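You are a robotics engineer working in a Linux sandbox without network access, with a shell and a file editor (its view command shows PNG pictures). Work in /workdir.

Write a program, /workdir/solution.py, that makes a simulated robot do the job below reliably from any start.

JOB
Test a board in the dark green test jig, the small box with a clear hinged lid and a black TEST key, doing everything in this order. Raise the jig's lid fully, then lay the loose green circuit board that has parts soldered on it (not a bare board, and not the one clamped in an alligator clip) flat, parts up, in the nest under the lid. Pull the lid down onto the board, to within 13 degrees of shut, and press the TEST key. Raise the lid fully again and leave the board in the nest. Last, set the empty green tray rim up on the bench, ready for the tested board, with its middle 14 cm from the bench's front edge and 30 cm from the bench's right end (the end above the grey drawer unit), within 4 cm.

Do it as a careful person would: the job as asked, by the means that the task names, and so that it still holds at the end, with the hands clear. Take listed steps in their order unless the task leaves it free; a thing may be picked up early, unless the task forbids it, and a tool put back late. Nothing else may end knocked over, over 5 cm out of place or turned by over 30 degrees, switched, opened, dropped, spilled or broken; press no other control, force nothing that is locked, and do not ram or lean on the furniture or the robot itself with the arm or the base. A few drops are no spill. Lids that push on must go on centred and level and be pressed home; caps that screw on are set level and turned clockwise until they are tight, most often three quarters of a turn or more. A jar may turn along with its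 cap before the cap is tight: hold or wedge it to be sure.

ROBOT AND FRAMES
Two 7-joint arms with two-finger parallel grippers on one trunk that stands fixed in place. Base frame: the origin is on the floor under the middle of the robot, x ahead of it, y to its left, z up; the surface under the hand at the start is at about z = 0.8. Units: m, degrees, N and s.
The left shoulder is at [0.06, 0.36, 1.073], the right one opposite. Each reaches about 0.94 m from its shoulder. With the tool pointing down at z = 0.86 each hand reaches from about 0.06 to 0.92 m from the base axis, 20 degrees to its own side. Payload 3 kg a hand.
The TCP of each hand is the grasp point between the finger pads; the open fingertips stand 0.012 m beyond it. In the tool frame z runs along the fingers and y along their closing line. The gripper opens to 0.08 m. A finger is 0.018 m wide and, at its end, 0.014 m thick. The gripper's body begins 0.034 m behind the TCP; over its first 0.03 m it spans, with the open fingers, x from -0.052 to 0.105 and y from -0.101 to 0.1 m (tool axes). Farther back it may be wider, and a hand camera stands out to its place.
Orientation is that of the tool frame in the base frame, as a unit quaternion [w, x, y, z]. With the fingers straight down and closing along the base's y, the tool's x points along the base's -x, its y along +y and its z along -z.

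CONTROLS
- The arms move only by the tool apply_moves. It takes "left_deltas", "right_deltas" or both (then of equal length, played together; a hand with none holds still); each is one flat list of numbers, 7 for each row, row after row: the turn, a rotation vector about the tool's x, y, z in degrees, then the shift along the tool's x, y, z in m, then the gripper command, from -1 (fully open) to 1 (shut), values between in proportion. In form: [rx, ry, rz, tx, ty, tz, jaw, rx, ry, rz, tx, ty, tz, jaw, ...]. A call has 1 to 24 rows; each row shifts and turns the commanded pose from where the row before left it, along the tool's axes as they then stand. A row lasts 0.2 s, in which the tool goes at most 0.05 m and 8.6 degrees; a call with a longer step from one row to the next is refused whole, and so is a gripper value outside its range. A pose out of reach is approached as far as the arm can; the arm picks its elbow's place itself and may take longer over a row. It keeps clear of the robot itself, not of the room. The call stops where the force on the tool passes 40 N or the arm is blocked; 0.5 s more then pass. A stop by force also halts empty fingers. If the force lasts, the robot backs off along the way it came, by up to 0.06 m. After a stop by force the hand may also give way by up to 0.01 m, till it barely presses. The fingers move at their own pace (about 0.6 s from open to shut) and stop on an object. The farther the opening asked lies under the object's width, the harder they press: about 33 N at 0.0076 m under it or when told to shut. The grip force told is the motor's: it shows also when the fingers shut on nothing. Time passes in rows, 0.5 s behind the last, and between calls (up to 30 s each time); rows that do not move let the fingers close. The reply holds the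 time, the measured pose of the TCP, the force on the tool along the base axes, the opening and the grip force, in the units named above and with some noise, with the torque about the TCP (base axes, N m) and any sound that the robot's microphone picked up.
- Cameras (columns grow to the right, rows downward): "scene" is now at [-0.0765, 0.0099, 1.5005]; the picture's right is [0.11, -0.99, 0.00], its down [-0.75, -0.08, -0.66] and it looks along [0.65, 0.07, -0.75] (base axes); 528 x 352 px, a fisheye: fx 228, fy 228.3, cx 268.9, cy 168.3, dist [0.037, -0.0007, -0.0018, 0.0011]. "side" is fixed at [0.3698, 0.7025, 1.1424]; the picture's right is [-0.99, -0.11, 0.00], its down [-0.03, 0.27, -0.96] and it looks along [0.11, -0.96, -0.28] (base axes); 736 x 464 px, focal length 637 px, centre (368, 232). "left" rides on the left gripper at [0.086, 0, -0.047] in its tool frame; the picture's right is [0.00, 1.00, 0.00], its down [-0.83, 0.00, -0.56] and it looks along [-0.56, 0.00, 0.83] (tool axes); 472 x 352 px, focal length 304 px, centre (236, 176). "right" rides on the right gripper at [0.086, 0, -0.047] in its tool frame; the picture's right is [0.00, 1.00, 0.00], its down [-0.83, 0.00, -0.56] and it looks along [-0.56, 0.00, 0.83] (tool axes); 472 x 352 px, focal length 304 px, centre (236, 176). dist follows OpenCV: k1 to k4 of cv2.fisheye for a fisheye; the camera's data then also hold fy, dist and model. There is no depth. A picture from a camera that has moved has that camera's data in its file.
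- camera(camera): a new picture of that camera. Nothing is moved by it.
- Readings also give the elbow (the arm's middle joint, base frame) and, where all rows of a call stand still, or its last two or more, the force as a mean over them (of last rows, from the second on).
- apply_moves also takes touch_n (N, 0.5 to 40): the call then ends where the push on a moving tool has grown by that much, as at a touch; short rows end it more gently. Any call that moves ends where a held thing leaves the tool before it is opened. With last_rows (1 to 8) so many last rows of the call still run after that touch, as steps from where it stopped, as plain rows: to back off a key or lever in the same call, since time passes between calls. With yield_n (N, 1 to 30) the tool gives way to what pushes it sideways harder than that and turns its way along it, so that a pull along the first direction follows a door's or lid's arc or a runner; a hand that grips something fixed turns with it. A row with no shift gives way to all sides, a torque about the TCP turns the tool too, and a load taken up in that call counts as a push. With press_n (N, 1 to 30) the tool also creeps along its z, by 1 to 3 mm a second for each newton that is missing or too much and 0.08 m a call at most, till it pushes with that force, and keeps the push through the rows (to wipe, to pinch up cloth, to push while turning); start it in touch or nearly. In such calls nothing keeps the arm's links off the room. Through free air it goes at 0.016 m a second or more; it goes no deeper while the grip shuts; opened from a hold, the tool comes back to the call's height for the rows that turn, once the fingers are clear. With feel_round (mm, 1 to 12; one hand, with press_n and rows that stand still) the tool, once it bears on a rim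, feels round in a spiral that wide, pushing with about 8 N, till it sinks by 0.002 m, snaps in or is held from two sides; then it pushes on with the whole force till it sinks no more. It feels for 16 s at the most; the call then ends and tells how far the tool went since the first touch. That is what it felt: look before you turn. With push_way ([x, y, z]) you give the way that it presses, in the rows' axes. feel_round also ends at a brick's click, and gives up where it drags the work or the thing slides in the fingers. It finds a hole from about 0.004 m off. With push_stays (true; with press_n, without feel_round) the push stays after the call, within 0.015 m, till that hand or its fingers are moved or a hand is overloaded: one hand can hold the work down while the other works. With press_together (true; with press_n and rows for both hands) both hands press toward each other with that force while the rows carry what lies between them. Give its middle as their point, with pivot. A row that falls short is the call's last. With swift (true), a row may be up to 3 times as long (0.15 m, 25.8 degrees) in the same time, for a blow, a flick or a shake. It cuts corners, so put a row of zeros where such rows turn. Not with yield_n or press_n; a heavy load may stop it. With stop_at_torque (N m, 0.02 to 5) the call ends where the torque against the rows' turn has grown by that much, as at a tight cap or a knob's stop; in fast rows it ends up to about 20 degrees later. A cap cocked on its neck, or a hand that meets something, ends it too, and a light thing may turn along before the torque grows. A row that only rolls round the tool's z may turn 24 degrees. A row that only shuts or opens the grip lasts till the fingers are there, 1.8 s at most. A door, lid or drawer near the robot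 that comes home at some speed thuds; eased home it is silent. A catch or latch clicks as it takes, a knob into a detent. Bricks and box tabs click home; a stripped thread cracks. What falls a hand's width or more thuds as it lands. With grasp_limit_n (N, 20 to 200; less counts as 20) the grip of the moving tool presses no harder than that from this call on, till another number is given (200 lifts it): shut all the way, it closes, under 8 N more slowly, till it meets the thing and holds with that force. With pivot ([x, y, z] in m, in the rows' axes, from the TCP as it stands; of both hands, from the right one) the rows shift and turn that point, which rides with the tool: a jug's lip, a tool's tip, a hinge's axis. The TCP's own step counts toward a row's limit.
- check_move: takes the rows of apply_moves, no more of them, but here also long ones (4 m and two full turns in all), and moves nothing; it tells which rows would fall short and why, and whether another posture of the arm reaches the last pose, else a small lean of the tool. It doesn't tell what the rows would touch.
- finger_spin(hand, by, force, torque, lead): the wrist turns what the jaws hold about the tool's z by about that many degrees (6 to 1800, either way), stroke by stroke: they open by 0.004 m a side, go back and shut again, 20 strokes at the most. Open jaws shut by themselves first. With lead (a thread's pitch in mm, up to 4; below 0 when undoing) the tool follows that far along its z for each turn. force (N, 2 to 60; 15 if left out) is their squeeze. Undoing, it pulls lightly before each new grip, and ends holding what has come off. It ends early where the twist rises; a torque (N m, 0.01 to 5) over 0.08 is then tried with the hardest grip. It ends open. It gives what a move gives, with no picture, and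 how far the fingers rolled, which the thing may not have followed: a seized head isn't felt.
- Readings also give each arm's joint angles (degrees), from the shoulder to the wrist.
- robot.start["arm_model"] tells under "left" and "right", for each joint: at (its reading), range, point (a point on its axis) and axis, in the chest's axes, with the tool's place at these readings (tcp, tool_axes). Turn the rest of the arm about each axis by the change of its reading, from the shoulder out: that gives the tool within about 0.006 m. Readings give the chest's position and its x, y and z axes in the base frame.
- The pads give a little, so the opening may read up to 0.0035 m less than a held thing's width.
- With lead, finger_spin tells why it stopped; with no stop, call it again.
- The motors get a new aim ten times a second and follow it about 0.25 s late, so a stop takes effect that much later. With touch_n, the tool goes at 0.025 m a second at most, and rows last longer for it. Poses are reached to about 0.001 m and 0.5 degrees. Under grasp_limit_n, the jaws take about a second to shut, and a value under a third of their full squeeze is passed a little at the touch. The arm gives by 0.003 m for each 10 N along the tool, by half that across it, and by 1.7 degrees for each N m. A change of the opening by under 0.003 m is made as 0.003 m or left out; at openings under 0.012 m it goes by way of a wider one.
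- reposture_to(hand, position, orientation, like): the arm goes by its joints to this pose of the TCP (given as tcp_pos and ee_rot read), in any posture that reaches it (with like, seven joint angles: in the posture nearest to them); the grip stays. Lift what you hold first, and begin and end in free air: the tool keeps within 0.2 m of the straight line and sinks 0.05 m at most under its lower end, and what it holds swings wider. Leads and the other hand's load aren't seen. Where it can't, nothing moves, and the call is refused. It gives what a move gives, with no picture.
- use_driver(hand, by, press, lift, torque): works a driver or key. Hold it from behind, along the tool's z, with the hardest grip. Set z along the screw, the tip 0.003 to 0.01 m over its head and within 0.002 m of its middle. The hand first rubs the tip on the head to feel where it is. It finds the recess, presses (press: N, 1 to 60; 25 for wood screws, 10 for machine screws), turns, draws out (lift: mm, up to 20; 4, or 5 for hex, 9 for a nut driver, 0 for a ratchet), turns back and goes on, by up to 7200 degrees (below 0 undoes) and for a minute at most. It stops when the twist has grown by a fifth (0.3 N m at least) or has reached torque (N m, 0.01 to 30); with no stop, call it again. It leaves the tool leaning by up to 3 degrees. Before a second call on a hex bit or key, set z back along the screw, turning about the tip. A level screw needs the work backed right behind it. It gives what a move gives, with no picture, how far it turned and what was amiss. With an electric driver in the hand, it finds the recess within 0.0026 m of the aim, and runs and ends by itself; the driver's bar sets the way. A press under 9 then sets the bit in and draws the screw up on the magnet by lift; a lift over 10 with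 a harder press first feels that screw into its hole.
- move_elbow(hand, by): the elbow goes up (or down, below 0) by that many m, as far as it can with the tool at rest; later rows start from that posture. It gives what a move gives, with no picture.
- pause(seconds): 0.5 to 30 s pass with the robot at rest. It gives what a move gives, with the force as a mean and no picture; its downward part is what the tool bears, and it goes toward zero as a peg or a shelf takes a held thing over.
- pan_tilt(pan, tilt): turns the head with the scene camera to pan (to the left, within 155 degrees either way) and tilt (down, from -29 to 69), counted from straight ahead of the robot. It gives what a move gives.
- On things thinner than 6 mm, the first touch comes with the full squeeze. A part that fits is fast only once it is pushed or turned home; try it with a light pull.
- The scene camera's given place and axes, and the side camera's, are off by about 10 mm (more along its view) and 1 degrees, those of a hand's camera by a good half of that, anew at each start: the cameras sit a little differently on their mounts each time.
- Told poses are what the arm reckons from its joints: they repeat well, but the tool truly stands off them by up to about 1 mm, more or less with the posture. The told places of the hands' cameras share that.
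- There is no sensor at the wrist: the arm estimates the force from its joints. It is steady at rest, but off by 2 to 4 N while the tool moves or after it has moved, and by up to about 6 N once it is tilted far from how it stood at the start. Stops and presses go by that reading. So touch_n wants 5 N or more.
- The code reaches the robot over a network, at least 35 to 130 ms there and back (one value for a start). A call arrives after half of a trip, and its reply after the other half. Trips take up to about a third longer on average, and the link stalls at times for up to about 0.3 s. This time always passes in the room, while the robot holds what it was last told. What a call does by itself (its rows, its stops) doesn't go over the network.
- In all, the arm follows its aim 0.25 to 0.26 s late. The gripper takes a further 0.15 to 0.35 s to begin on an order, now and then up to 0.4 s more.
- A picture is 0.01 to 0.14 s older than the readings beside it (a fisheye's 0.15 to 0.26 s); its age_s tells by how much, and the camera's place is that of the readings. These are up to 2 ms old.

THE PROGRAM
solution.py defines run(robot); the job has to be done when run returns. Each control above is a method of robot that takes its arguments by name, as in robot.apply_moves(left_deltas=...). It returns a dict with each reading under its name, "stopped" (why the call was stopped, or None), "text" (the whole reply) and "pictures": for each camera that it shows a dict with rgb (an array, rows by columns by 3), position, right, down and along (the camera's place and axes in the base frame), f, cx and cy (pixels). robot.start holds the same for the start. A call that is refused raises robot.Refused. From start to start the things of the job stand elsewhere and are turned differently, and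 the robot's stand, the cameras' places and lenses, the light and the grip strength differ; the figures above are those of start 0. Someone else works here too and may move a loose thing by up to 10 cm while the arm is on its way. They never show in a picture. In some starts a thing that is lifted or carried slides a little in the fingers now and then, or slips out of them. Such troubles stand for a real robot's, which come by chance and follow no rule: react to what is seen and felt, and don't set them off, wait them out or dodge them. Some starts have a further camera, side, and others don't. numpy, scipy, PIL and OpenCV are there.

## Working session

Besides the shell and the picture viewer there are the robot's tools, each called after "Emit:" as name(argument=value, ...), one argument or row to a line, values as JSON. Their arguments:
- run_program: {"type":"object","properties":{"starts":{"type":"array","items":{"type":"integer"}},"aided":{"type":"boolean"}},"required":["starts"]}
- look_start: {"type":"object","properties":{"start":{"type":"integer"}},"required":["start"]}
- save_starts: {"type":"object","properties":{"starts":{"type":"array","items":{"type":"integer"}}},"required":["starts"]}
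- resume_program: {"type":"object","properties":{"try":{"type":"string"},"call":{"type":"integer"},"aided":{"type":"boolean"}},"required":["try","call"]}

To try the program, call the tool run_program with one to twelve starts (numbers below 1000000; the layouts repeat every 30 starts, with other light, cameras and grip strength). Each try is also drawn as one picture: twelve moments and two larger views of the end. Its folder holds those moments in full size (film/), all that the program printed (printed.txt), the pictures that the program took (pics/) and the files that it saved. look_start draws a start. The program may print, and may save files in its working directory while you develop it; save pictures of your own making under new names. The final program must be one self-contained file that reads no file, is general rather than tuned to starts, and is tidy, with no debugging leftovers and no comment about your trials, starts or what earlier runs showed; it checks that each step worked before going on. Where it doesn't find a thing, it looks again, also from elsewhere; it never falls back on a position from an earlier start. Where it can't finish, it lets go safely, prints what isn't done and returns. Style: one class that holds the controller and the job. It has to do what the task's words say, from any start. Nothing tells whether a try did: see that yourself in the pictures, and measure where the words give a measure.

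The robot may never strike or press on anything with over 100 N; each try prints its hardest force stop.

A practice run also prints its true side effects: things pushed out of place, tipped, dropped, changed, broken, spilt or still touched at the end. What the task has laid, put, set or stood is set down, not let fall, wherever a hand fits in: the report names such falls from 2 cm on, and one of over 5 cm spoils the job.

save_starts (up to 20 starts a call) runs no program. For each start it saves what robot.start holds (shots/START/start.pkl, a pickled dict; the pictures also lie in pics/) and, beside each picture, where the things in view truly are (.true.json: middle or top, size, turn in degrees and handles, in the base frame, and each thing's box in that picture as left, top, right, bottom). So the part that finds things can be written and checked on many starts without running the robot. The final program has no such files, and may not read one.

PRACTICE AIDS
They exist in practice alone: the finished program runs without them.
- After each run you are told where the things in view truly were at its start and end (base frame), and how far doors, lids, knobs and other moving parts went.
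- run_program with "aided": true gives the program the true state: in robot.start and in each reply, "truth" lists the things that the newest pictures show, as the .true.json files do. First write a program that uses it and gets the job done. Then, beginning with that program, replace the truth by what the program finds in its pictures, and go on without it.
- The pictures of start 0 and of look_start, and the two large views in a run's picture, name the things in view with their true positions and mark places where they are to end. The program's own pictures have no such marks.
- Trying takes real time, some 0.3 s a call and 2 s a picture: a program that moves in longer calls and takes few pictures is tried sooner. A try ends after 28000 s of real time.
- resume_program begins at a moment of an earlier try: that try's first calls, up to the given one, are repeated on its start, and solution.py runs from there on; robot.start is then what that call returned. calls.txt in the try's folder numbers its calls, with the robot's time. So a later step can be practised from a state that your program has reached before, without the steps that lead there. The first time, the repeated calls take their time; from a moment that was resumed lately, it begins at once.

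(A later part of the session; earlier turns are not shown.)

```bash
cd /workdir; cat > tab.py <<'EOF'
import json,pickle,glob,sys
for i in range(30):
    s=pickle.load(open(f'shots/{i}/start.pkl','rb'))
    T={}
    for f in glob.glob(f'shots/{i}/pics/*.true.json'):
        for t in json.load(open(f))['things']: T[t['name']]=t
    g=lambda n,k:T.get(n,{}).get(k)
    print(i,'jig',g('board test jig','centre'),g('board test jig','yaw'),g('board test jig','size'),'nest',g('test jig nest','top'),g('test jig nest','size'),'lid',g('test jig lid','now'))
    print('   board',g('finished circuit board','centre'),g('finished circuit board','yaw'),g('finished circuit board','size'),'tray',g('green pass tray','centre'),g('green pass tray','yaw'),g('green pass tray','size'),g('green pass tray','tilt'))
    print('   bench',g('workbench','centre'),g('workbench','yaw'),g('workbench','size'),'L',s['left_tcp_pos'],'R',s['right_tcp_pos'], s['head pan, tilt'], s['chest position'])
    if i==0: N0=set(T)
    if set(T)!=N0: print('   extra',set(T)-N0,'missing',N0-set(T))
EOF
python3 tab.py
```

```text
0 jig [0.635, -0.16, 0.827] -90.0 [0.11, 0.11, 0.054] nest [0.646, -0.16, 0.841] [0.037, 0.025] lid -0.0
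   board [0.64, 0.15, 0.805] -90.0 [0.035, 0.023, 0.004] tray [0.465, -0.118, 0.807] -78.0 [0.1, 0.07, 0.014] 0
   bench [0.75, 0.35, 0.4] -90.0 [1.7, 0.9, 0.8] L [0.6166, 0.1037, 1.1297] R [0.5162, -0.2966, 1.1067] [6.5, 48.8] [-0.0001, 0.0001, 1.073]
1 jig None None None nest [0.696, -0.11, 0.841] [0.037, 0.025] lid -0.0
   board [0.69, 0.2, 0.805] -90.0 [0.035, 0.023, 0.004] tray [0.483, -0.049, 0.807] -53.0 [0.1, 0.07, 0.014] 0
   bench [0.8, 0.4, 0.4] -90.0 [1.7, 0.9, 0.8] L [0.5533, 0.1374, 1.1124] R [0.6194, -0.3152, 1.1597] [-12.2, 32.1] [-0.0002, 0.0001, 1.0727]
   extra {'tweezers arm', 'reflow hot plate plug', 'tweezers'} missing {'board test jig', 'soldering iron', 'helping hands bar'}
2 jig None None None nest [0.646, -0.06, 0.841] [0.037, 0.025] lid -0.0
   board [0.64, 0.25, 0.805] -90.0 [0.035, 0.023, 0.004] tray [0.47, 0.017, 0.807] 178.0 [0.1, 0.07, 0.014] 0
   bench [0.75, 0.45, 0.4] -90.0 [1.7, 0.9, 0.8] L [0.6468, 0.1788, 1.0631] R [0.4595, -0.2481, 1.1253] [13.8, 36.0] [0.0, -0.0001, 1.0728]
   extra {'solder paste syringe', 'cleaner tank', 'cleaner start key', 'cleaner lid'} missing {'board test jig', 'board test jig plug', 'board test jig cord', 'soldering iron'}
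3 jig None None None nest [0.646, -0.06, 0.841] [0.037, 0.025] lid -0.0
   board [0.64, 0.25, 0.805] -90.0 [0.035, 0.023, 0.004] tray [0.45, 0.016, 0.807] 11.0 [0.1, 0.07, 0.014] 0
   bench [0.75, 0.45, 0.4] -90.0 [1.7, 0.9, 0.8] L [0.5697, 0.2448, 1.1142] R [0.5702, -0.3004, 1.1263] [-9.2, 31.0] [-0.0, -0.0001, 1.073]
   extra {'reflow hot plate plug'} missing {'board test jig'}
4 jig [0.585, -0.11, 0.827] -90.0 [0.11, 0.11, 0.054] nest [0.596, -0.11, 0.841] [0.037, 0.025] lid -0.0
   board [0.59, 0.2, 0.805] -90.0 [0.035, 0.023, 0.004] tray [0.381, -0.061, 0.807] 147.0 [0.1, 0.07, 0.014] 0
   bench [0.7, 0.4, 0.4] -90.0 [1.7, 0.9, 0.8] L [0.5057, 0.115, 1.1611] R [0.4231, -0.3013, 1.1105] [-2.2, 28.5] [0.0001, 0.0, 1.073]
   extra {'reflow hot plate plug'} missing {'soldering iron'}
5 jig None None None nest [0.646, -0.11, 0.841] [0.037, 0.025] lid -0.0
   board [0.64, 0.2, 0.805] -90.0 [0.035, 0.023, 0.004] tray [0.467, -0.053, 0.807] 45.0 [0.1, 0.07, 0.014] 0
   bench [0.75, 0.4, 0.4] -90.0 [1.7, 0.9, 0.8] L [0.6071, 0.1923, 1.1553] R [0.5636, -0.4022, 1.124] [-7.0, 24.4] [-0.0001, 0.0, 1.073]
   extra {'reflow hot plate plug'} missing {'board test jig', 'antistatic brush'}
6 jig None None None nest [0.646, -0.06, 0.841] [0.037, 0.025] lid -0.0
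   board [0.64, 0.25, 0.805] -90.0 [0.035, 0.023, 0.004] tray [0.435, 0.067, 0.807] 112.0 [0.1, 0.07, 0.014] 0
   bench [0.75, 0.45, 0.4] -90.0 [1.7, 0.9, 0.8] L [0.6045, 0.2136, 1.0988] R [0.5337, -0.2253, 1.1512] [10.3, 44.2] [0.0, 0.0, 1.0728]
   extra {'solder paste syringe', 'tweezers arm', 'tweezers'} missing {'board test jig', 'board test jig plug', 'board test jig cord'}
7 jig [0.585, -0.11, 0.827] -90.0 [0.11, 0.11, 0.054] nest [0.596, -0.11, 0.841] [0.037, 0.025] lid -0.0
   board [0.59, 0.2, 0.805] -90.0 [0.035, 0.023, 0.004] tray [0.408, -0.048, 0.807] 92.0 [0.1, 0.07, 0.014] 0
   bench [0.7, 0.4, 0.4] -90.0 [1.7, 0.9, 0.8] L [0.5255, 0.1143, 1.1355] R [0.5222, -0.3673, 1.1155] [-18.1, 30.7] [0.0, -0.0001, 1.0729]
   extra {'reflow hot plate plug'} missing {'soldering iron'}
8 jig None None None nest [0.696, -0.16, 0.841] [0.037, 0.025] lid -0.0
   board [0.69, 0.15, 0.805] -90.0 [0.035, 0.023, 0.004] tray [0.511, -0.041, 0.807] -157.0 [0.1, 0.07, 0.014] 0
   bench [0.8, 0.35, 0.4] -90.0 [1.7, 0.9, 0.8] L [0.6651, 0.1877, 1.1248] R [0.4575, -0.351, 1.0756] [1.1, 47.5] [0.0, -0.0, 1.073]
   extra {'prototype circuit board', 'solder paste syringe', 'tweezers', 'tweezers arm'} missing {'board test jig', 'reflow hot plate', 'board test jig cord', 'antistatic brush', 'hot plate switch', 'board test jig plug'}
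9 jig None None None nest [0.596, -0.06, 0.841] [0.037, 0.025] lid -0.0
   board [0.59, 0.25, 0.805] -90.0 [0.035, 0.023, 0.004] tray [0.405, 0.039, 0.807] -130.0 [0.1, 0.07, 0.014] 0
   bench [0.7, 0.45, 0.4] -90.0 [1.7, 0.9, 0.8] L [0.6439, 0.238, 1.1512] R [0.515, -0.2451, 1.1343] [-4.4, 38.1] [0.0, -0.0001, 1.073]
   extra {'reflow hot plate plug', 'cleaner lid'} missing {'board test jig', 'antistatic brush', 'hot plate switch'}
10 jig None None None nest [0.596, -0.11, 0.841] [0.037, 0.025] lid -0.0
   board [0.59, 0.2, 0.805] -90.0 [0.035, 0.023, 0.004] tray [0.414, -0.043, 0.807] 155.0 [0.1, 0.07, 0.014] 0
   bench [0.7, 0.4, 0.4] -90.0 [1.7, 0.9, 0.8] L [0.5859, 0.1558, 1.1085] R [0.5016, -0.282, 1.1215] [-9.6, 65.2] [0.0002, 0.0002, 1.0731]
   extra {'solder paste syringe', 'tweezers'} missing {'board test jig', 'soldering iron'}
11 jig None None None nest [0.596, -0.11, 0.841] [0.037, 0.025] lid -0.0
   board [0.59, 0.2, 0.805] -90.0 [0.035, 0.023, 0.004] tray [0.417, -0.015, 0.807] 154.0 [0.1, 0.07, 0.014] 0
   bench [0.7, 0.4, 0.4] -90.0 [1.7, 0.9, 0.8] L [0.6035, 0.1179, 1.1033] R [0.5419, -0.3453, 1.1588] [-31.0, 33.1] [-0.0, -0.0, 1.073]
   extra {'cleaner tank', 'cleaner start key', 'cleaner lid'} missing {'board test jig', 'board test jig cord', 'soldering iron'}
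12 jig None None None nest [0.646, -0.11, 0.841] [0.037, 0.025] lid -0.0
   board [0.64, 0.2, 0.805] -90.0 [0.035, 0.023, 0.004] tray [0.467, -0.069, 0.807] -26.0 [0.1, 0.07, 0.014] 0
   bench [0.75, 0.4, 0.4] -90.0 [1.7, 0.9, 0.8] L [0.641, 0.1267, 1.1145] R [0.5555, -0.2874, 1.1203] [7.0, 45.5] [-0.0001, -0.0001, 1.073]
   extra {'reflow hot plate plug', 'cleaner lid'} missing {'board test jig', 'soldering iron'}
13 jig None None None nest [0.646, -0.11, 0.841] [0.037, 0.025] lid -0.0
   board [0.64, 0.2, 0.805] -90.0 [0.035, 0.023, 0.004] tray [0.455, -0.055, 0.807] -98.0 [0.1, 0.07, 0.014] 0
   bench [0.75, 0.4, 0.4] -90.0 [1.7, 0.9, 0.8] L [0.6375, 0.1449, 1.0945] R [0.4801, -0.2582, 1.1305] [-27.7, 61.2] [-0.0, 0.0, 1.0731]
   extra {'solder paste syringe', 'tweezers arm', 'cleaner lid', 'tweezers'} missing {'board test jig', 'board test jig plug', 'board test jig cord', 'soldering iron'}
14 jig [0.635, -0.11, 0.827] -90.0 [0.11, 0.11, 0.054] nest [0.646, -0.11, 0.841] [0.037, 0.025] lid -0.0
   board [0.64, 0.2, 0.805] -90.0 [0.035, 0.023, 0.004] tray [0.436, -0.039, 0.807] 12.0 [0.1, 0.07, 0.014] 0
   bench [0.75, 0.4, 0.4] -90.0 [1.7, 0.9, 0.8] L [0.5699, 0.1293, 1.1335] R [0.4267, -0.3107, 1.0686] [4.8, 68.8] [-0.0002, -0.0, 1.0728]
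   extra {'tweezers'} missing {'soldering iron'}
15 jig None None None nest [0.596, -0.11, 0.841] [0.037, 0.025] lid -0.0
   board [0.59, 0.2, 0.805] -90.0 [0.035, 0.023, 0.004] tray [0.399, -0.066, 0.807] -74.0 [0.1, 0.07, 0.014] 0
   bench [0.7, 0.4, 0.4] -90.0 [1.7, 0.9, 0.8] L [0.6245, 0.1832, 1.0807] R [0.5323, -0.352, 1.14] [3.1, 58.6] [0.0001, -0.0002, 1.073]
   extra {'solder paste syringe', 'helping hands stand'} missing {'board test jig', 'antistatic brush', 'board test jig cord', 'soldering iron'}
16 jig None None None nest [0.596, -0.11, 0.841] [0.037, 0.025] lid -0.0
   board [0.59, 0.2, 0.805] -90.0 [0.035, 0.023, 0.004] tray [0.381, 0.013, 0.807] 76.0 [0.1, 0.07, 0.014] 0
   bench [0.7, 0.4, 0.4] -90.0 [1.7, 0.9, 0.8] L [0.5554, 0.2051, 1.0929] R [0.5597, -0.3331, 1.0829] [-29.0, 46.4] [-0.0001, -0.0002, 1.0728]
   extra {'reflow hot plate plug'} missing {'board test jig', 'antistatic brush'}
17 jig [0.635, -0.11, 0.827] -90.0 [0.11, 0.11, 0.054] nest [0.646, -0.11, 0.841] [0.037, 0.025] lid -0.0
   board [0.64, 0.2, 0.805] -90.0 [0.035, 0.023, 0.004] tray [0.439, -0.031, 0.807] 63.0 [0.1, 0.07, 0.014] 0
   bench [0.75, 0.4, 0.4] -90.0 [1.7, 0.9, 0.8] L [0.619, 0.109, 1.0692] R [0.4873, -0.2312, 1.1517] [-0.5, 62.1] [-0.0, 0.0001, 1.0729]
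   extra {'cleaner start key', 'cleaner lid', 'tweezers'} missing {'board test jig plug', 'board test jig cord', 'soldering iron'}
18 jig [0.685, -0.11, 0.827] -90.0 [0.11, 0.11, 0.054] nest [0.696, -0.11, 0.841] [0.037, 0.025] lid -0.0
   board [0.69, 0.2, 0.805] -90.0 [0.035, 0.023, 0.004] tray [0.519, -0.013, 0.807] 3.0 [0.1, 0.07, 0.014] 0
   bench [0.8, 0.4, 0.4] -90.0 [1.7, 0.9, 0.8] L [0.6101, 0.1867, 1.1567] R [0.6101, -0.2945, 1.0977] [-4.8, 35.3] [-0.0001, -0.0, 1.0731]
   extra {'reflow hot plate plug'} missing {'antistatic brush'}
19 jig None None None nest [0.646, -0.11, 0.841] [0.037, 0.025] lid -0.0
   board [0.64, 0.2, 0.805] -90.0 [0.035, 0.023, 0.004] tray [0.432, -0.028, 0.807] -103.0 [0.1, 0.07, 0.014] 0
   bench [0.75, 0.4, 0.4] -90.0 [1.7, 0.9, 0.8] L [0.6324, 0.217, 1.0897] R [0.5502, -0.2714, 1.1213] [-4.1, 46.4] [-0.0, -0.0, 1.0731]
   extra {'prototype circuit board', 'solder paste syringe', 'tweezers'} missing {'board test jig', 'antistatic brush', 'board test jig cord', 'hot plate switch', 'board test jig plug'}
20 jig None None None nest [0.646, -0.11, 0.841] [0.037, 0.025] lid -0.0
   board [0.64, 0.2, 0.805] -90.0 [0.035, 0.023, 0.004] tray [0.469, -0.023, 0.807] 6.0 [0.1, 0.07, 0.014] 0
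   bench [0.75, 0.4, 0.4] -90.0 [1.7, 0.9, 0.8] L [0.6474, 0.2117, 1.1276] R [0.4324, -0.2985, 1.0863] [-14.1, 38.1] [-0.0001, 0.0001, 1.0731]
   extra {'solder paste syringe'} missing {'board test jig', 'antistatic brush', 'hot plate switch'}
21 jig [0.685, -0.11, 0.827] -90.0 [0.11, 0.11, 0.054] nest [0.696, -0.11, 0.841] [0.037, 0.025] lid -0.0
   board [0.69, 0.2, 0.805] -90.0 [0.035, 0.023, 0.004] tray [0.506, -0.022, 0.807] -136.0 [0.1, 0.07, 0.014] 0
   bench [0.8, 0.4, 0.4] -90.0 [1.7, 0.9, 0.8] L [0.5928, 0.1105, 1.0793] R [0.5323, -0.3701, 1.0642] [-21.8, 24.1] [-0.0, 0.0, 1.0729]
   extra {'reflow hot plate plug', 'tweezers'} missing {'soldering iron', 'helping hands bar'}
22 jig [0.635, -0.06, 0.827] -90.0 [0.11, 0.11, 0.054] nest [0.646, -0.06, 0.841] [0.037, 0.025] lid -0.0
   board [0.64, 0.25, 0.805] -90.0 [0.035, 0.023, 0.004] tray [0.438, 0.068, 0.807] -115.0 [0.1, 0.07, 0.014] 0
   bench [0.75, 0.45, 0.4] -90.0 [1.7, 0.9, 0.8] L [0.5576, 0.158, 1.1031] R [0.5855, -0.2811, 1.0784] [-27.5, 37.2] [0.0, 0.0, 1.0729]
   extra {'ultrasonic cleaner plug', 'reflow hot plate plug'} missing {'soldering iron', 'helping hands bar'}
23 jig [0.635, -0.16, 0.827] -90.0 [0.11, 0.11, 0.054] nest [0.646, -0.16, 0.841] [0.037, 0.025] lid -0.0
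   board [0.64, 0.15, 0.805] -90.0 [0.035, 0.023, 0.004] tray [0.435, -0.111, 0.807] -123.0 [0.1, 0.07, 0.014] 0
   bench [0.75, 0.35, 0.4] -90.0 [1.7, 0.9, 0.8] L [0.4055, 0.0648, 1.0701] R [0.5146, -0.4138, 1.0813] [-27.3, 68.8] [-0.0001, 0.0002, 1.073]
   extra {'reflow hot plate plug', 'tweezers'} missing {'soldering iron', 'helping hands bar'}
24 jig None None None nest [0.646, -0.06, 0.841] [0.037, 0.025] lid -0.0
   board [0.64, 0.25, 0.805] -90.0 [0.035, 0.023, 0.004] tray [0.436, 0.067, 0.807] 152.0 [0.1, 0.07, 0.014] 0
   bench [0.75, 0.45, 0.4] -90.0 [1.7, 0.9, 0.8] L [0.639, 0.2242, 1.1494] R [0.5984, -0.2451, 1.1621] [-1.8, 34.0] [-0.0001, 0.0002, 1.0732]
   extra {'reflow hot plate plug'} missing {'board test jig'}
25 jig [0.685, -0.16, 0.827] -90.0 [0.11, 0.11, 0.054] nest [0.696, -0.16, 0.841] [0.037, 0.025] lid -0.0
   board [0.69, 0.15, 0.805] -90.0 [0.035, 0.023, 0.004] tray [0.519, -0.099, 0.807] 169.0 [0.1, 0.07, 0.014] 0
   bench [0.8, 0.35, 0.4] -90.0 [1.7, 0.9, 0.8] L [0.3338, 0.0351, 1.1492] R [0.5756, -0.3425, 1.0965] [-4.2, 27.8] [0.0001, -0.0001, 1.0731]
   extra {'ultrasonic cleaner plug', 'reflow hot plate cord', 'reflow hot plate plug'} missing {'soldering iron', 'helping hands bar', 'reflow hot plate', 'alligator clip lever', 'alligator clip'}
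26 jig [0.685, -0.16, 0.827] -90.0 [0.11, 0.11, 0.054] nest [0.696, -0.16, 0.841] [0.037, 0.025] lid -0.0
   board [0.69, 0.15, 0.805] -90.0 [0.035, 0.023, 0.004] tray [0.515, -0.057, 0.807] 80.0 [0.1, 0.07, 0.014] 0
   bench [0.8, 0.35, 0.4] -90.0 [1.7, 0.9, 0.8] L [0.5002, 0.1197, 1.1442] R [0.5673, -0.3291, 1.1456] [-31.8, 47.2] [0.0001, 0.0002, 1.073]
   extra {'reflow hot plate plug'} missing {'helping hands bar'}
27 jig None None None nest [0.646, -0.11, 0.841] [0.037, 0.025] lid -0.0
   board [0.64, 0.2, 0.805] -90.0 [0.035, 0.023, 0.004] tray [0.45, -0.054, 0.807] -179.0 [0.1, 0.07, 0.014] 0
   bench [0.75, 0.4, 0.4] -90.0 [1.7, 0.9, 0.8] L [0.5969, 0.1947, 1.1477] R [0.5681, -0.327, 1.143] [0.8, 68.2] [-0.0001, 0.0, 1.0729]
   extra {'reflow hot plate plug'} missing {'board test jig', 'antistatic brush'}
28 jig None None None nest [0.596, -0.06, 0.841] [0.037, 0.025] lid -0.0
   board [0.59, 0.25, 0.805] -90.0 [0.035, 0.023, 0.004] tray [0.406, -0.021, 0.807] -67.0 [0.1, 0.07, 0.014] 0
   bench [0.7, 0.45, 0.4] -90.0 [1.7, 0.9, 0.8] L [0.5814, 0.2532, 1.1436] R [0.6212, -0.3046, 1.1594] [-25.8, 64.4] [0.0001, 0.0, 1.0731]
   extra {'reflow hot plate plug'} missing {'test key', 'antistatic brush', 'board test jig'}
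29 jig None None None nest [0.646, -0.11, 0.841] [0.037, 0.025] lid -0.0
   board [0.64, 0.2, 0.805] -90.0 [0.035, 0.023, 0.004] tray [0.443, -0.019, 0.807] -75.0 [0.1, 0.07, 0.014] 0
   bench [0.75, 0.4, 0.4] -90.0 [1.7, 0.9, 0.8] L [0.5635, 0.1236, 1.0847] R [0.5463, -0.2712, 1.1619] [-15.6, 44.7] [-0.0001, -0.0001, 1.0729]
   extra {'solder paste syringe', 'tweezers arm', 'tweezers'} missing {'board test jig', 'board test jig cord', 'soldering iron'}
```

```bash
cd /workdir; cat > mont.py <<'EOF'
import sys,cv2,numpy as np
def mont(files,out,cols,scale=1.0,labels=None):
    ims=[]
    for i,f in enumerate(files):
        im=cv2.imread(f) if isinstance(f,str) else f.copy()
        if scale!=1: im=cv2.resize(im,None,fx=scale,fy=scale,interpolation=cv2.INTER_CUBIC if scale>1 else cv2.INTER_AREA)
        cv2.putText(im,str(labels[i]) if labels else str(i),(4,16),0,0.55,(0,255,255),2)
        ims.append(im)
    h=max(i.shape[0] for i in ims);w=max(i.shape[1] for i in ims)
    rows=(len(ims)+cols-1)//cols
    M=np.zeros((rows*h,cols*w,3),np.uint8)
    for k,im in enumerate(ims):
        r,c=divmod(k,cols);M[r*h:r*h+im.shape[0],c*w:c*w+im.shape[1]]=im
    cv2.imwrite(out,M)
EOF
mkdir -p v; python3 -c "
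from mont import *
mont([f'shots/{i}/pics/000_scene.png' for i in range(12)],'v/a.png',3)
mont([f'shots/{i}/pics/000_{c}.png' for i in range(6) for c in ('right','left')],'v/b.png',4,labels=[f'{i}{c}' for i in range(6) for c in 'rl'])
"
```

```text
(no output)
```

View /workdir/v/a.png

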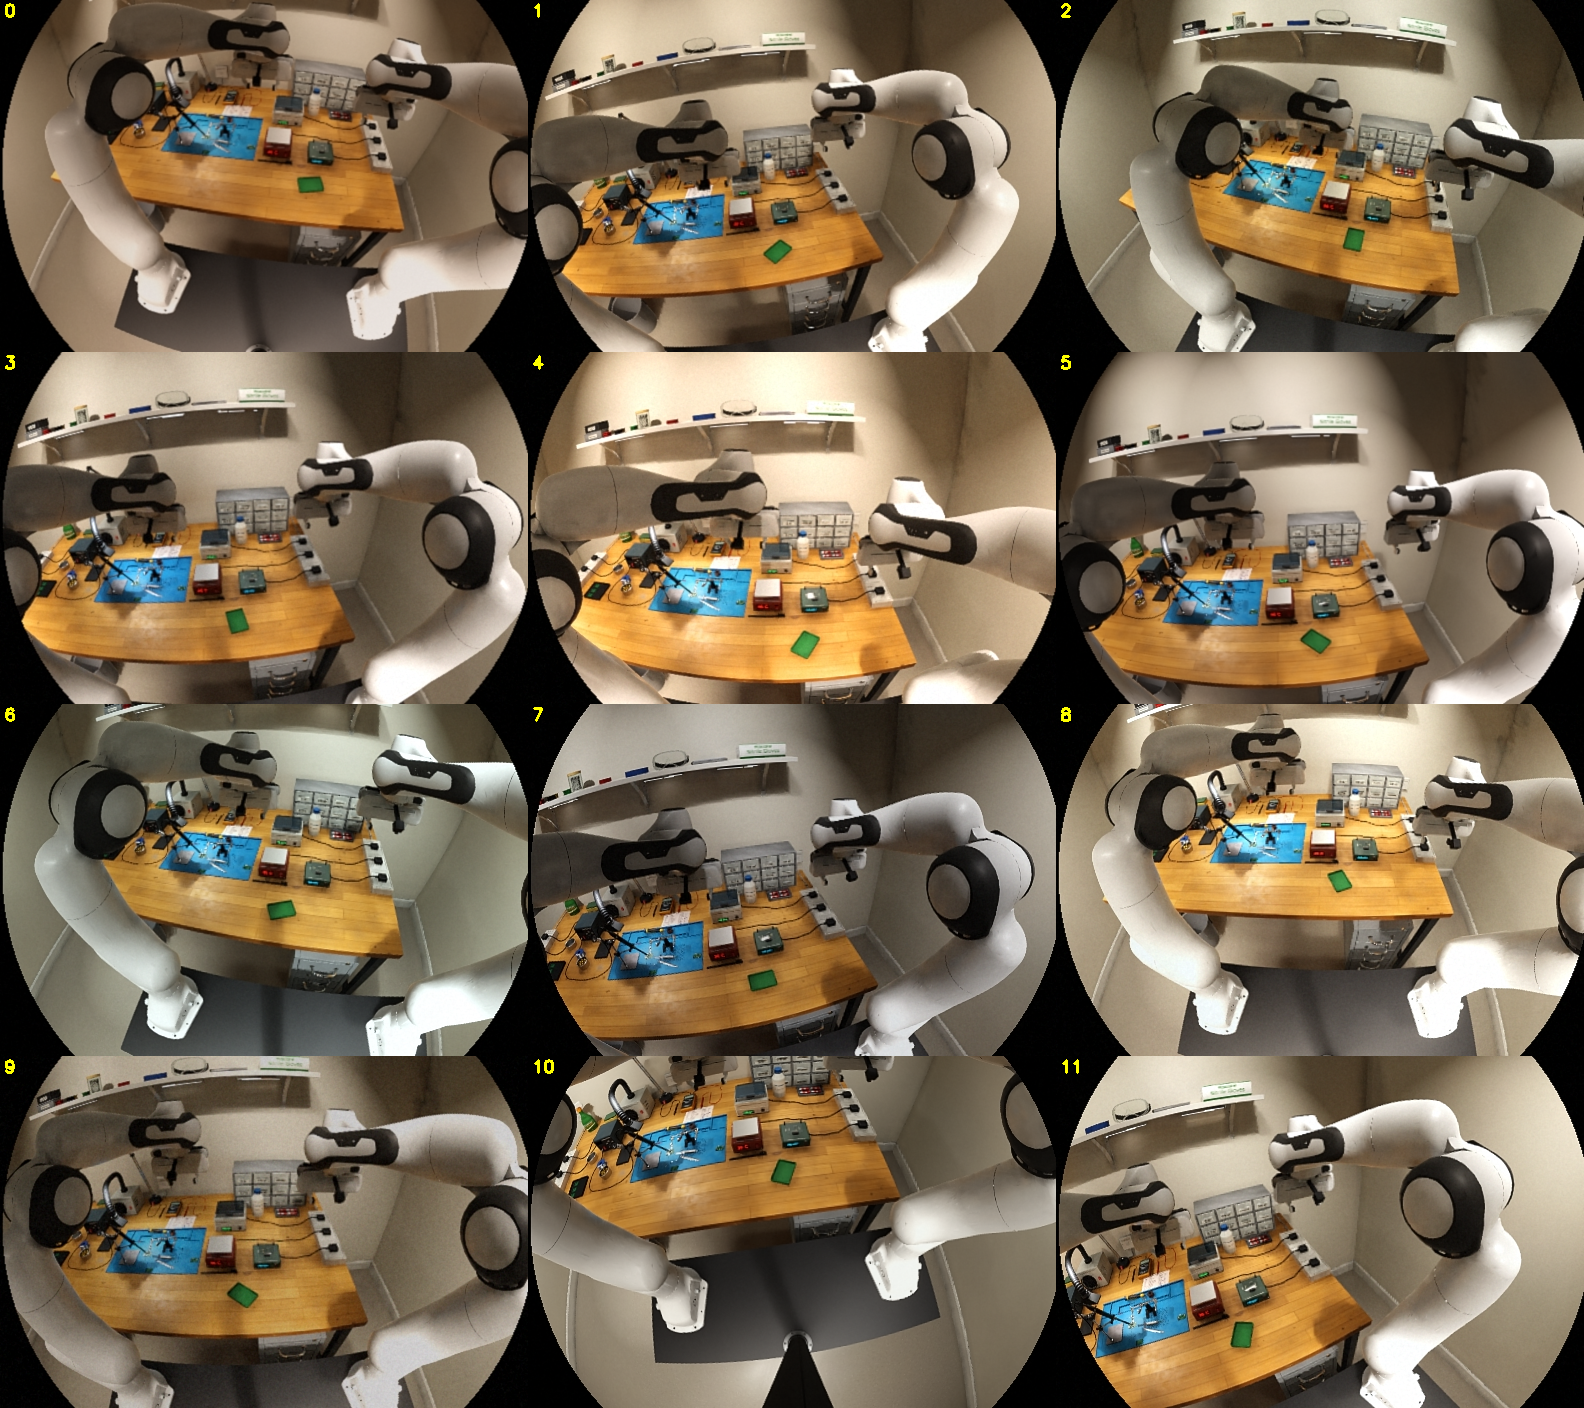

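View /workdir/v/b.png

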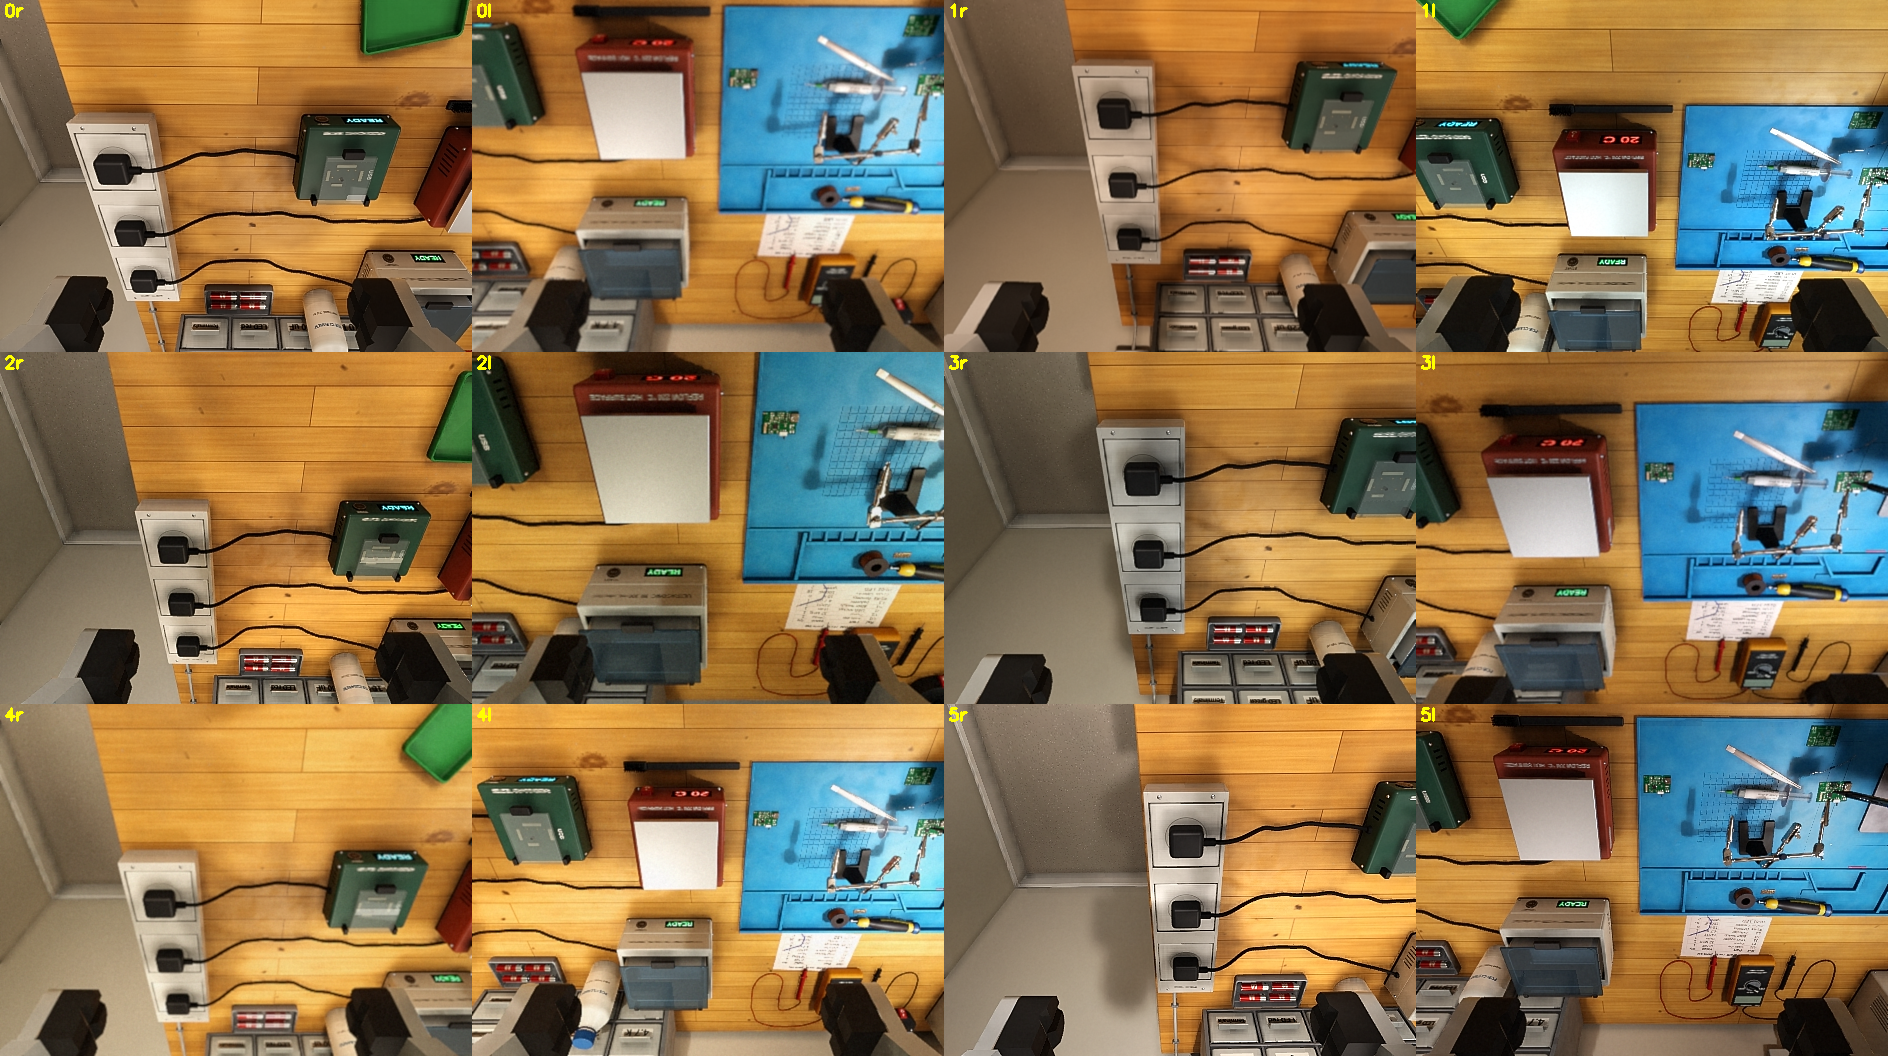

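```bash
cd /workdir; cat > base.py <<'EOF'
import numpy as np, cv2
from scipy.spatial.transform import Rotation as Rot, Slerp
DOWN=np.array([[-1.,0,0],[0,1,0],[0,0,-1]])
def rz(a): return Rot.from_euler('z',a,degrees=True).as_matrix()
def ry(a): return Rot.from_euler('y',a,degrees=True).as_matrix()
def rx(a): return Rot.from_euler('x',a,degrees=True).as_matrix()
class B:
    def __init__(s,robot):
        s.r=robot; s.last=robot.start; s.st=dict(robot.start); s.jaw={'left':-1,'right':-1}
        s.truth={}
        s.upd(robot.start)
    def upd(s,rep):
        s.last=rep; s.st.update(rep)
        for t in rep.get('truth',[]) or []:
            if isinstance(t,dict): s.truth[t['name']]=t
        return rep
    def pose(s,h):
        q=s.st[h+'_ee_rot']
        return np.array(s.st[h+'_tcp_pos']),Rot.from_quat([q[1],q[2],q[3],q[0]]).as_matrix()
    def rows(s,h,way,step=0.045,turn=8.0):
        p,R=s.pose(h); out=[]
        for w in way:
            p1,R1=np.array(w[0],float),w[1]
            j=w[2] if len(w)>2 and w[2] is not None else s.jaw[h]
            rv=Rot.from_matrix(R.T@R1).as_rotvec()
            n=max(1,int(np.ceil(max(np.linalg.norm(p1-p)/step,np.degrees(np.linalg.norm(rv))/turn))))
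            d=(p1-p)/n; dR=Rot.from_rotvec(rv/n).as_matrix()
            for i in range(n):
                out.append(list(np.degrees(rv/n))+list(R.T@d)+[j]); R=R@dR
            p=p1; s.jaw[h]=j
        return out
    def go(s,h,way,step=0.045,turn=8.0,**kw):
        rows=s.rows(h,way,step,turn)
        for i in range(0,len(rows),24):
            rep=s.upd(s.r.apply_moves(**{h+'_deltas':[float(x) for r in rows[i:i+24] for x in r]},**kw))
            if rep['stopped']:
                print('STOP',rep['stopped']); break
        p,R=s.pose(h)
        print(h,'at',p,'err',np.round((p-way[-1][0])*1000,1),round(np.degrees(Rot.from_matrix(R.T@way[-1][1]).magnitude()),2),'F',s.st[h+'_ft_force'],'open',s.st[h+'_opening'],s.st[h+'_finger_force'],'q',s.st[h+'_joint angles'])
        return rep
    def look(s,h,target,dist,yaw,pitch):
        # camera looks at target from dist; pitch 90 = straight down
        R=rz(yaw)@ry(-(55.8-pitch))@DOWN
        along=R@np.array([-0.562,0,0.827])
        p=np.array(target)-dist*along-R@np.array([0.086,0,-0.047])
        return p,R
EOF
cat base.py > solution.py; cat >> solution.py <<'EOF'
def run(robot):
    b=B(robot)
    print(type(robot.start['truth']), robot.start['truth'])
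    J=np.array([0.635,-0.16,0.84])
    for yaw,pitch,d in [(0,56,0.26),(0,56,0.18),(0,30,0.2),(0,85,0.2),(60,40,0.2),(90,30,0.2)]:
        p,R=b.look('right',J,d,yaw,pitch)
        print(p,R[:,2])
        if p[2]<0.89: p[2]=0.89
        rep=b.go('right',[(p,R)])
        print(rep.keys(), rep['pictures'].keys()); print(rep['text'])
        rep=robot.camera(camera='right')
    b.go('right',[((0.5,-0.3,1.1),DOWN)])
    Bd=np.array([0.64,0.15,0.805])
    for yaw,pitch,d in [(0,56,0.26),(0,56,0.17),(0,85,0.17)]:
        p,R=b.look('left',Bd,d,yaw,pitch)
        p[2]=max(p[2],0.89)
        rep=b.go('left',[(p,R)])
        rep=robot.camera(camera='left')
EOF
```

```text
(no output)
```

Emit:
run_program(
  starts=[0],
  aided=true,
)

```text
start 0: the program ran to its end; ended at 17 s after 19 calls; force stops 0; side effects: none; picture: runs/003_start0/film.png
truly, at the start (base frame, m): test jig lid middle [0.645, -0.16, 0.851], turned to -0.0 degrees (shut 0.0, open 100.0); finished circuit board middle [0.64, 0.15, 0.805], turned -90.0 degrees; test jig nest top [0.646, -0.16, 0.841], turned -90.0 degrees; test key middle [0.58, -0.195, 0.822], slid to -0.0 (shut 0.0, open 0.002); green pass tray middle [0.465, -0.118, 0.807], turned -78.0 degrees; workbench middle [0.75, 0.35, 0.4], turned -90.0 degrees; alligator clip lever middle [0.676, 0.238, 0.863], turned to -0.1 degrees (shut 0.0, open 22.0); reflow hot plate middle [0.66, 0.03, 0.836], turned -90.0 degrees; alligator clip middle [0.684, 0.238, 0.86], turned to 0.0 degrees (shut 0.0, open 90.0); board test jig cord middle [0.635, -0.314, 0.818]; hot plate switch middle [0.592, -0.008, 0.83], turned to -12.0 degrees (shut -12.0, open 12.0); board test jig plug middle [0.635, -0.438, 0.838],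 turned -180.0 degrees; board test jig middle [0.635, -0.16, 0.827], turned -90.0 degrees; helping hands bar middle [0.706, 0.298, 0.867], turned to 0.0 degrees (shut 0.0, open 35.0); antistatic brush middle [0.568, 0.035, 0.808], turned -90.0 degrees; soldering iron middle [0.627, 0.409, 0.939], turned 4.0 degrees
truly, at the end (base frame, m): test jig lid middle [0.645, -0.16, 0.851], turned to -0.0 degrees (shut 0.0, open 100.0); finished circuit board middle [0.64, 0.15, 0.805], turned -90.0 degrees; test jig nest top [0.646, -0.16, 0.841], turned -90.0 degrees; test key middle [0.58, -0.195, 0.822], slid to -0.0 (shut 0.0, open 0.002); green pass tray middle [0.465, -0.118, 0.807], turned -78.0 degrees; workbench middle [0.75, 0.35, 0.4], turned -90.0 degrees; alligator clip lever middle [0.676, 0.238, 0.863], turned to -0.1 degrees (shut 0.0, open 22.0); alligator clip middle [0.684, 0.238, 0.86], turned to 0.0 degrees (shut 0.0, open 90.0); reflow hot plate middle [0.66, 0.03, 0.836], turned -90.0 degrees; helping hands bar middle [0.706, 0.298, 0.867], turned to 0.0 degrees (shut 0.0, open 35.0); solder paste syringe middle [0.65, 0.272, 0.815], turned -90.0 degrees; tweezers middle [0.617, 0.285, 0.804], turned -90.0 degrees; tweezers arm middle [0.619, 0.284, 0.807], turned to -0.0 degrees (shut 0.0, open 2.0); helping hands stand middle [0.715, 0.292, 0.833], turned -90.0 degrees; hot plate switch middle [0.592, -0.008, 0.83], turned to -12.0 degrees (shut -12.0, open 12.0); antistatic brush middle [0.568, 0.035, 0.808], turned -90.0 degrees
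truly, parts that move: test jig lid turns from 0 (shut) to 100 (open) degrees: -0 at the start, -0 to -0 on the way, -0 at the end; test key slides from 0 (shut) to 2 (open) mm: -0 at the start, -0 to -0 on the way, -0 at the end; alligator clip lever turns from 0 (shut) to 22 (open) degrees: -0.1 at the start, -0.1 to -0.1 on the way, -0.1 at the end; alligator clip turns from 0 (shut) to 90 (open) degrees: 0 at the start, 0 to 0 on the way, 0 at the end; hot plate switch turns from -12 (shut) to 12 (open) degrees: -12 at the start, -12 to -12 on the way, -12 at the end; helping hands bar turns from 0 (shut) to 35 (open) degrees: 0 at the start, 0 to 0 on the way, 0 at the end; cleaner start key slides from 0 (shut) to 2 (open) mm: -0 at the start, -0 to -0 on the way, -0 at the end; cleaner lid turns from 0 (shut) to 105 (open) degrees: -0 at the start, -0 to -0 on the way, -0 at the end
_ee_rot: [0.119, -0.493, 0.859, 0.069]
right_ft_force: [3.0, -1.9, -0.3]
right_torque: [0.13, 0.35, 0.12]
right_opening: 0.08
right_finger_force: 0.0
right_joint angles: [-8.2, 9.9, 22.2, 130.5, 15.5, 30.3, -59.1]
right_elbow: [0.193, -0.348, 1.371]
right joints allow a turn about the tool's z of: [180.0, -200.0]
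chest position: [-0.0001, 0.0002, 1.073]
chest axes: [[1.0, -0.0001, -0.0001], [0.0001, 1.0, -0.0001], [0.0001, 0.0001, 1.0]]
head pan, tilt: [6.5, 48.8]
[ 0.635      -0.23529978  0.93510764] [ 9.66407175e-17  4.35231099e-01 -9.00318771e-01]
right at [ 0.6342 -0.235   0.9358] err [-0.8  0.3  0.7] 0.31 F [0.5, -0.2, -3.2] open 0.08 0.1 q [-21.2, 18.6, 29.4, 120.3, 25.0, 43.2, -101.8]
dict_keys(['stopped', 'text', 'clock', 'left_tcp_pos', 'left_ee_rot', 'left_ft_force', 'left_torque', 'left_opening', 'left_finger_force', 'left_joint angles', 'left_elbow', 'right_tcp_pos', 'right_ee_rot', 'right_ft_force', 'right_torque', 'right_opening', 'right_finger_force', 'right_joint angles', 'right_elbow', "right joints allow a turn about the tool's z of", 'chest position', 'chest axes', 'head pan, tilt', 'truth', 'pictures']) dict_keys([])
clock: 10.2
left_tcp_pos: [0.6165, 0.1037, 1.1298]
left_ee_rot: [0.0, -0.001, 1.0, -0.001]
left_ft_force: [1.6, 2.2, -1.5]
left_torque: [-0.15, 0.2, -0.03]
left_opening: 0.08
left_finger_force: 0.1
left_joint angles: [20.2, 9.6, 4.9, 97.6, -0.8, 72.9, 25.4]
left_elbow: [0.183, 0.3068, 1.3711]
right_tcp_pos: [0.6342, -0.235, 0.9358]
right_ee_rot: [-0.157, 0.69, -0.688, -0.16]
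right_ft_force: [0.5, -0.2, -3.2]
right_torque: [0.12, 0.28, 0.04]
right_opening: 0.08
right_finger_force: 0.1
right_joint angles: [-21.2, 18.6, 29.4, 120.3, 25.0, 43.2, -101.8]
right_elbow: [0.232, -0.383, 1.35]
right joints allow a turn about the tool's z of: [230.0, -160.0]
chest position: [-0.0002, 0.0002, 1.073]
chest axes: [[1.0, 0.0, 0.0001], [0.0, 1.0, -0.0001], [-0.0001, 0.0001, 1.0]]
head pan, tilt: [6.5, 48.8]
right at [ 0.4996 -0.3     1.0998] err [-0.4  0.  -0.2] 0.47 F [0.9, -2.0, 0.2] open 0.08 0.2 q [-25.8, -22.7, 30.7, 134.7, 12.2, 65.5, -1.9]
left at [0.5807 0.1498 0.9735] err [ 0.2 -0.2  0.3] 0.18 F [2.4, 0.1, 0.6] open 0.08 0.0 q [18.1, 9.1, 3.9, 122.3, -0.6, 48.7, 22.4]
left at [0.6301 0.1507 0.8984] err [-0.7  0.7 -0.2] 0.28 F [0.5, -0.2, 0.2] open 0.08 0.0 q [17.2, 23.1, 3.0, 114.1, -1.6, 43.3, 21.1]
left at [0.677  0.1485 0.8922] err [-0.3 -1.5  0.8] 0.43 F [1.3, 0.2, 1.1] open 0.08 0.0 q [13.1, 48.8, 5.0, 69.0, 4.5, 90.1, 15.9]
```

```bash
cd /workdir; ls runs/003_start0 runs/003_start0/pics; cat runs/003_start0/calls.txt | cut -c1-200; grep -v '^left_\|^right_\|^chest\|^head\|^dict_keys' runs/003_start0/printed.txt | cut -c1-300; python3 -c "
from mont import *
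import glob
f=sorted(glob.glob('runs/003_start0/pics/*right.png'));print(f)
mont(f[-6:],'v/a.png',2,2)
f=sorted(glob.glob('runs/003_start0/pics/*left.png'));print(f)
mont(f[-3:],'v/b.png',2,2)
"
```

```text
runs/003_start0:
calls.txt
film
film.png
pics
printed.txt
solution.py

runs/003_start0/pics:
000_left.json
000_left.png
000_right.json
000_right.png
000_scene.json
000_scene.png
000_side.json
000_side.png
002_right.json
002_right.png
004_right.json
004_right.png
006_right.json
006_right.png
009_right.json
009_right.png
011_right.json
011_right.png
013_right.json
013_right.png
017_left.json
017_left.png
019_left.json
019_left.png
021_left.json
021_left.png
1 1.4 s apply_moves
2 1.5 s camera
3 2.6 s apply_moves
4 2.6 s camera
5 4.1 s apply_moves
6 4.1 s camera
7 6.1 s apply_moves
8 6.2 s camera
9 8.7 s apply_moves
10 8.8 s camera
11 10.2 s apply_moves
12 10.2 s camera
13 13.2 s apply_moves
14 14.5 s apply_moves
15 14.6 s camera
16 15.7 s apply_moves
17 15.9 s camera
18 17.2 s apply_moves
19 17.3 s camera
<class 'list'> [{'name': 'test jig lid', 'centre': [0.645, -0.16, 0.851], 'handles': [[0.608, -0.16, 0.854]], 'moves': 'turns', 'axis': [0.0, 1.0, 0.0], 'pivot': [0.682, -0.16, 0.851], 'now': -0.0, 'shut_open': [0.0, 100.0]}, {'name': 'finished circuit board', 'centre': [0.64, 0.15, 0.805], 'size': 
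[ 0.57546687 -0.16        1.00822883] [-0.00349065  0.         -0.99999391]
right at [ 0.5756 -0.1603  1.0075] err [ 0.1 -0.3 -0.7] 0.26 F [0.7, -2.9, -0.4] open 0.08 0.1 q [9.6, 5.2, 11.8, 122.0, -1.5, 53.2, 22.2]
clock: 1.4
right joints allow a turn about the tool's z of: [90.0, -230.0]
[ 0.62019565 -0.16        0.9419123 ] [-0.00349065  0.         -0.99999391]
right at [ 0.6202 -0.1601  0.9421] err [ 0.  -0.1  0.2] 0.18 F [-1.1, -2.3, -0.3] open 0.08 0.2 q [9.5, 17.1, 10.6, 116.3, -4.2, 47.1, 22.4]
clock: 2.6
right joints allow a turn about the tool's z of: [100.0, -260.0]
[ 0.55970022 -0.16        0.93510764] [ 0.4352311   0.         -0.90031877]
right at [ 0.5597 -0.1602  0.9353] err [-0.  -0.2  0.2] 0.52 F [1.5, -0.2, -1.0] open 0.08 0.0 q [18.2, 5.4, 0.2, 141.7, -44.1, 11.2, 60.7]
clock: 4.1
right joints allow a turn about the tool's z of: [60.0, -270.0]
[ 0.66971744 -0.16        0.95623347] [-0.48785966  0.         -0.87292208]
right at [ 0.6695 -0.1586  0.9578] err [-0.2  1.4  1.6] 0.38 F [-0.9, -0.8, 0.2] open 0.08 0.1 q [9.3, 43.0, 9.8, 69.8, 1.8, 95.6, 17.6]
clock: 6.1
right joints allow a turn about the tool's z of: [110.0, -250.0]
[ 0.60617973 -0.20991817  0.94673841] [ 0.13614012  0.23580161 -0.96221799]
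right at [ 0.6068 -0.2105  0.9451] err [ 0.6 -0.6 -1.6] 0.29 F [3.0, -1.9, -0.3] open 0.08 0.0 q [-8.2, 9.9, 22.2, 130.5, 15.5, 30.3, -59.1]
clock: 8.7
right joints allow a turn about the tool's z of: [180.0, -200.0]
[ 0.635      -0.23529978  0.93510764] [ 9.66407175e-17  4.35231099e-01 -9.00318771e-01]
right at [ 0.6342 -0.235   0.9358] err [-0.8  0.3  0.7] 0.31 F [0.5, -0.2, -3.2] open 0.08 0.1 q [-21.2, 18.6, 29.4, 120.3, 25.0, 43.2, -101.8]
clock: 10.2
right joints allow a turn about the tool's z of: [230.0, -160.0]
right at [ 0.4996 -0.3     1.0998] err [-0.4  0.  -0.2] 0.47 F [0.9, -2.0, 0.2] open 0.08 0.2 q [-25.8, -22.7, 30.7, 134.7, 12.2, 65.5, -1.9]
left at [0.5807 0.1498 0.9735] err [ 0.2 -0.2  0.3] 0.18 F [2.4, 0.1, 0.6] open 0.08 0.0 q [18.1, 9.1, 3.9, 122.3, -0.6, 48.7, 22.4]
left at [0.6301 0.1507 0.8984] err [-0.7  0.7 -0.2] 0.28 F [0.5, -0.2, 0.2] open 0.08 0.0 q [17.2, 23.1, 3.0, 114.1, -1.6, 43.3, 21.1]
left at [0.677  0.1485 0.8922] err [-0.3 -1.5  0.8] 0.43 F [1.3, 0.2, 1.1] open 0.08 0.0 q [13.1, 48.8, 5.0, 69.0, 4.5, 90.1, 15.9]
['runs/003_start0/pics/000_right.png', 'runs/003_start0/pics/002_right.png', 'runs/003_start0/pics/004_right.png', 'runs/003_start0/pics/006_right.png', 'runs/003_start0/pics/009_right.png', 'runs/003_start0/pics/011_right.png', 'runs/003_start0/pics/013_right.png']
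['runs/003_start0/pics/000_left.png', 'runs/003_start0/pics/017_left.png', 'runs/003_start0/pics/019_left.png', 'runs/003_start0/pics/021_left.png']
```

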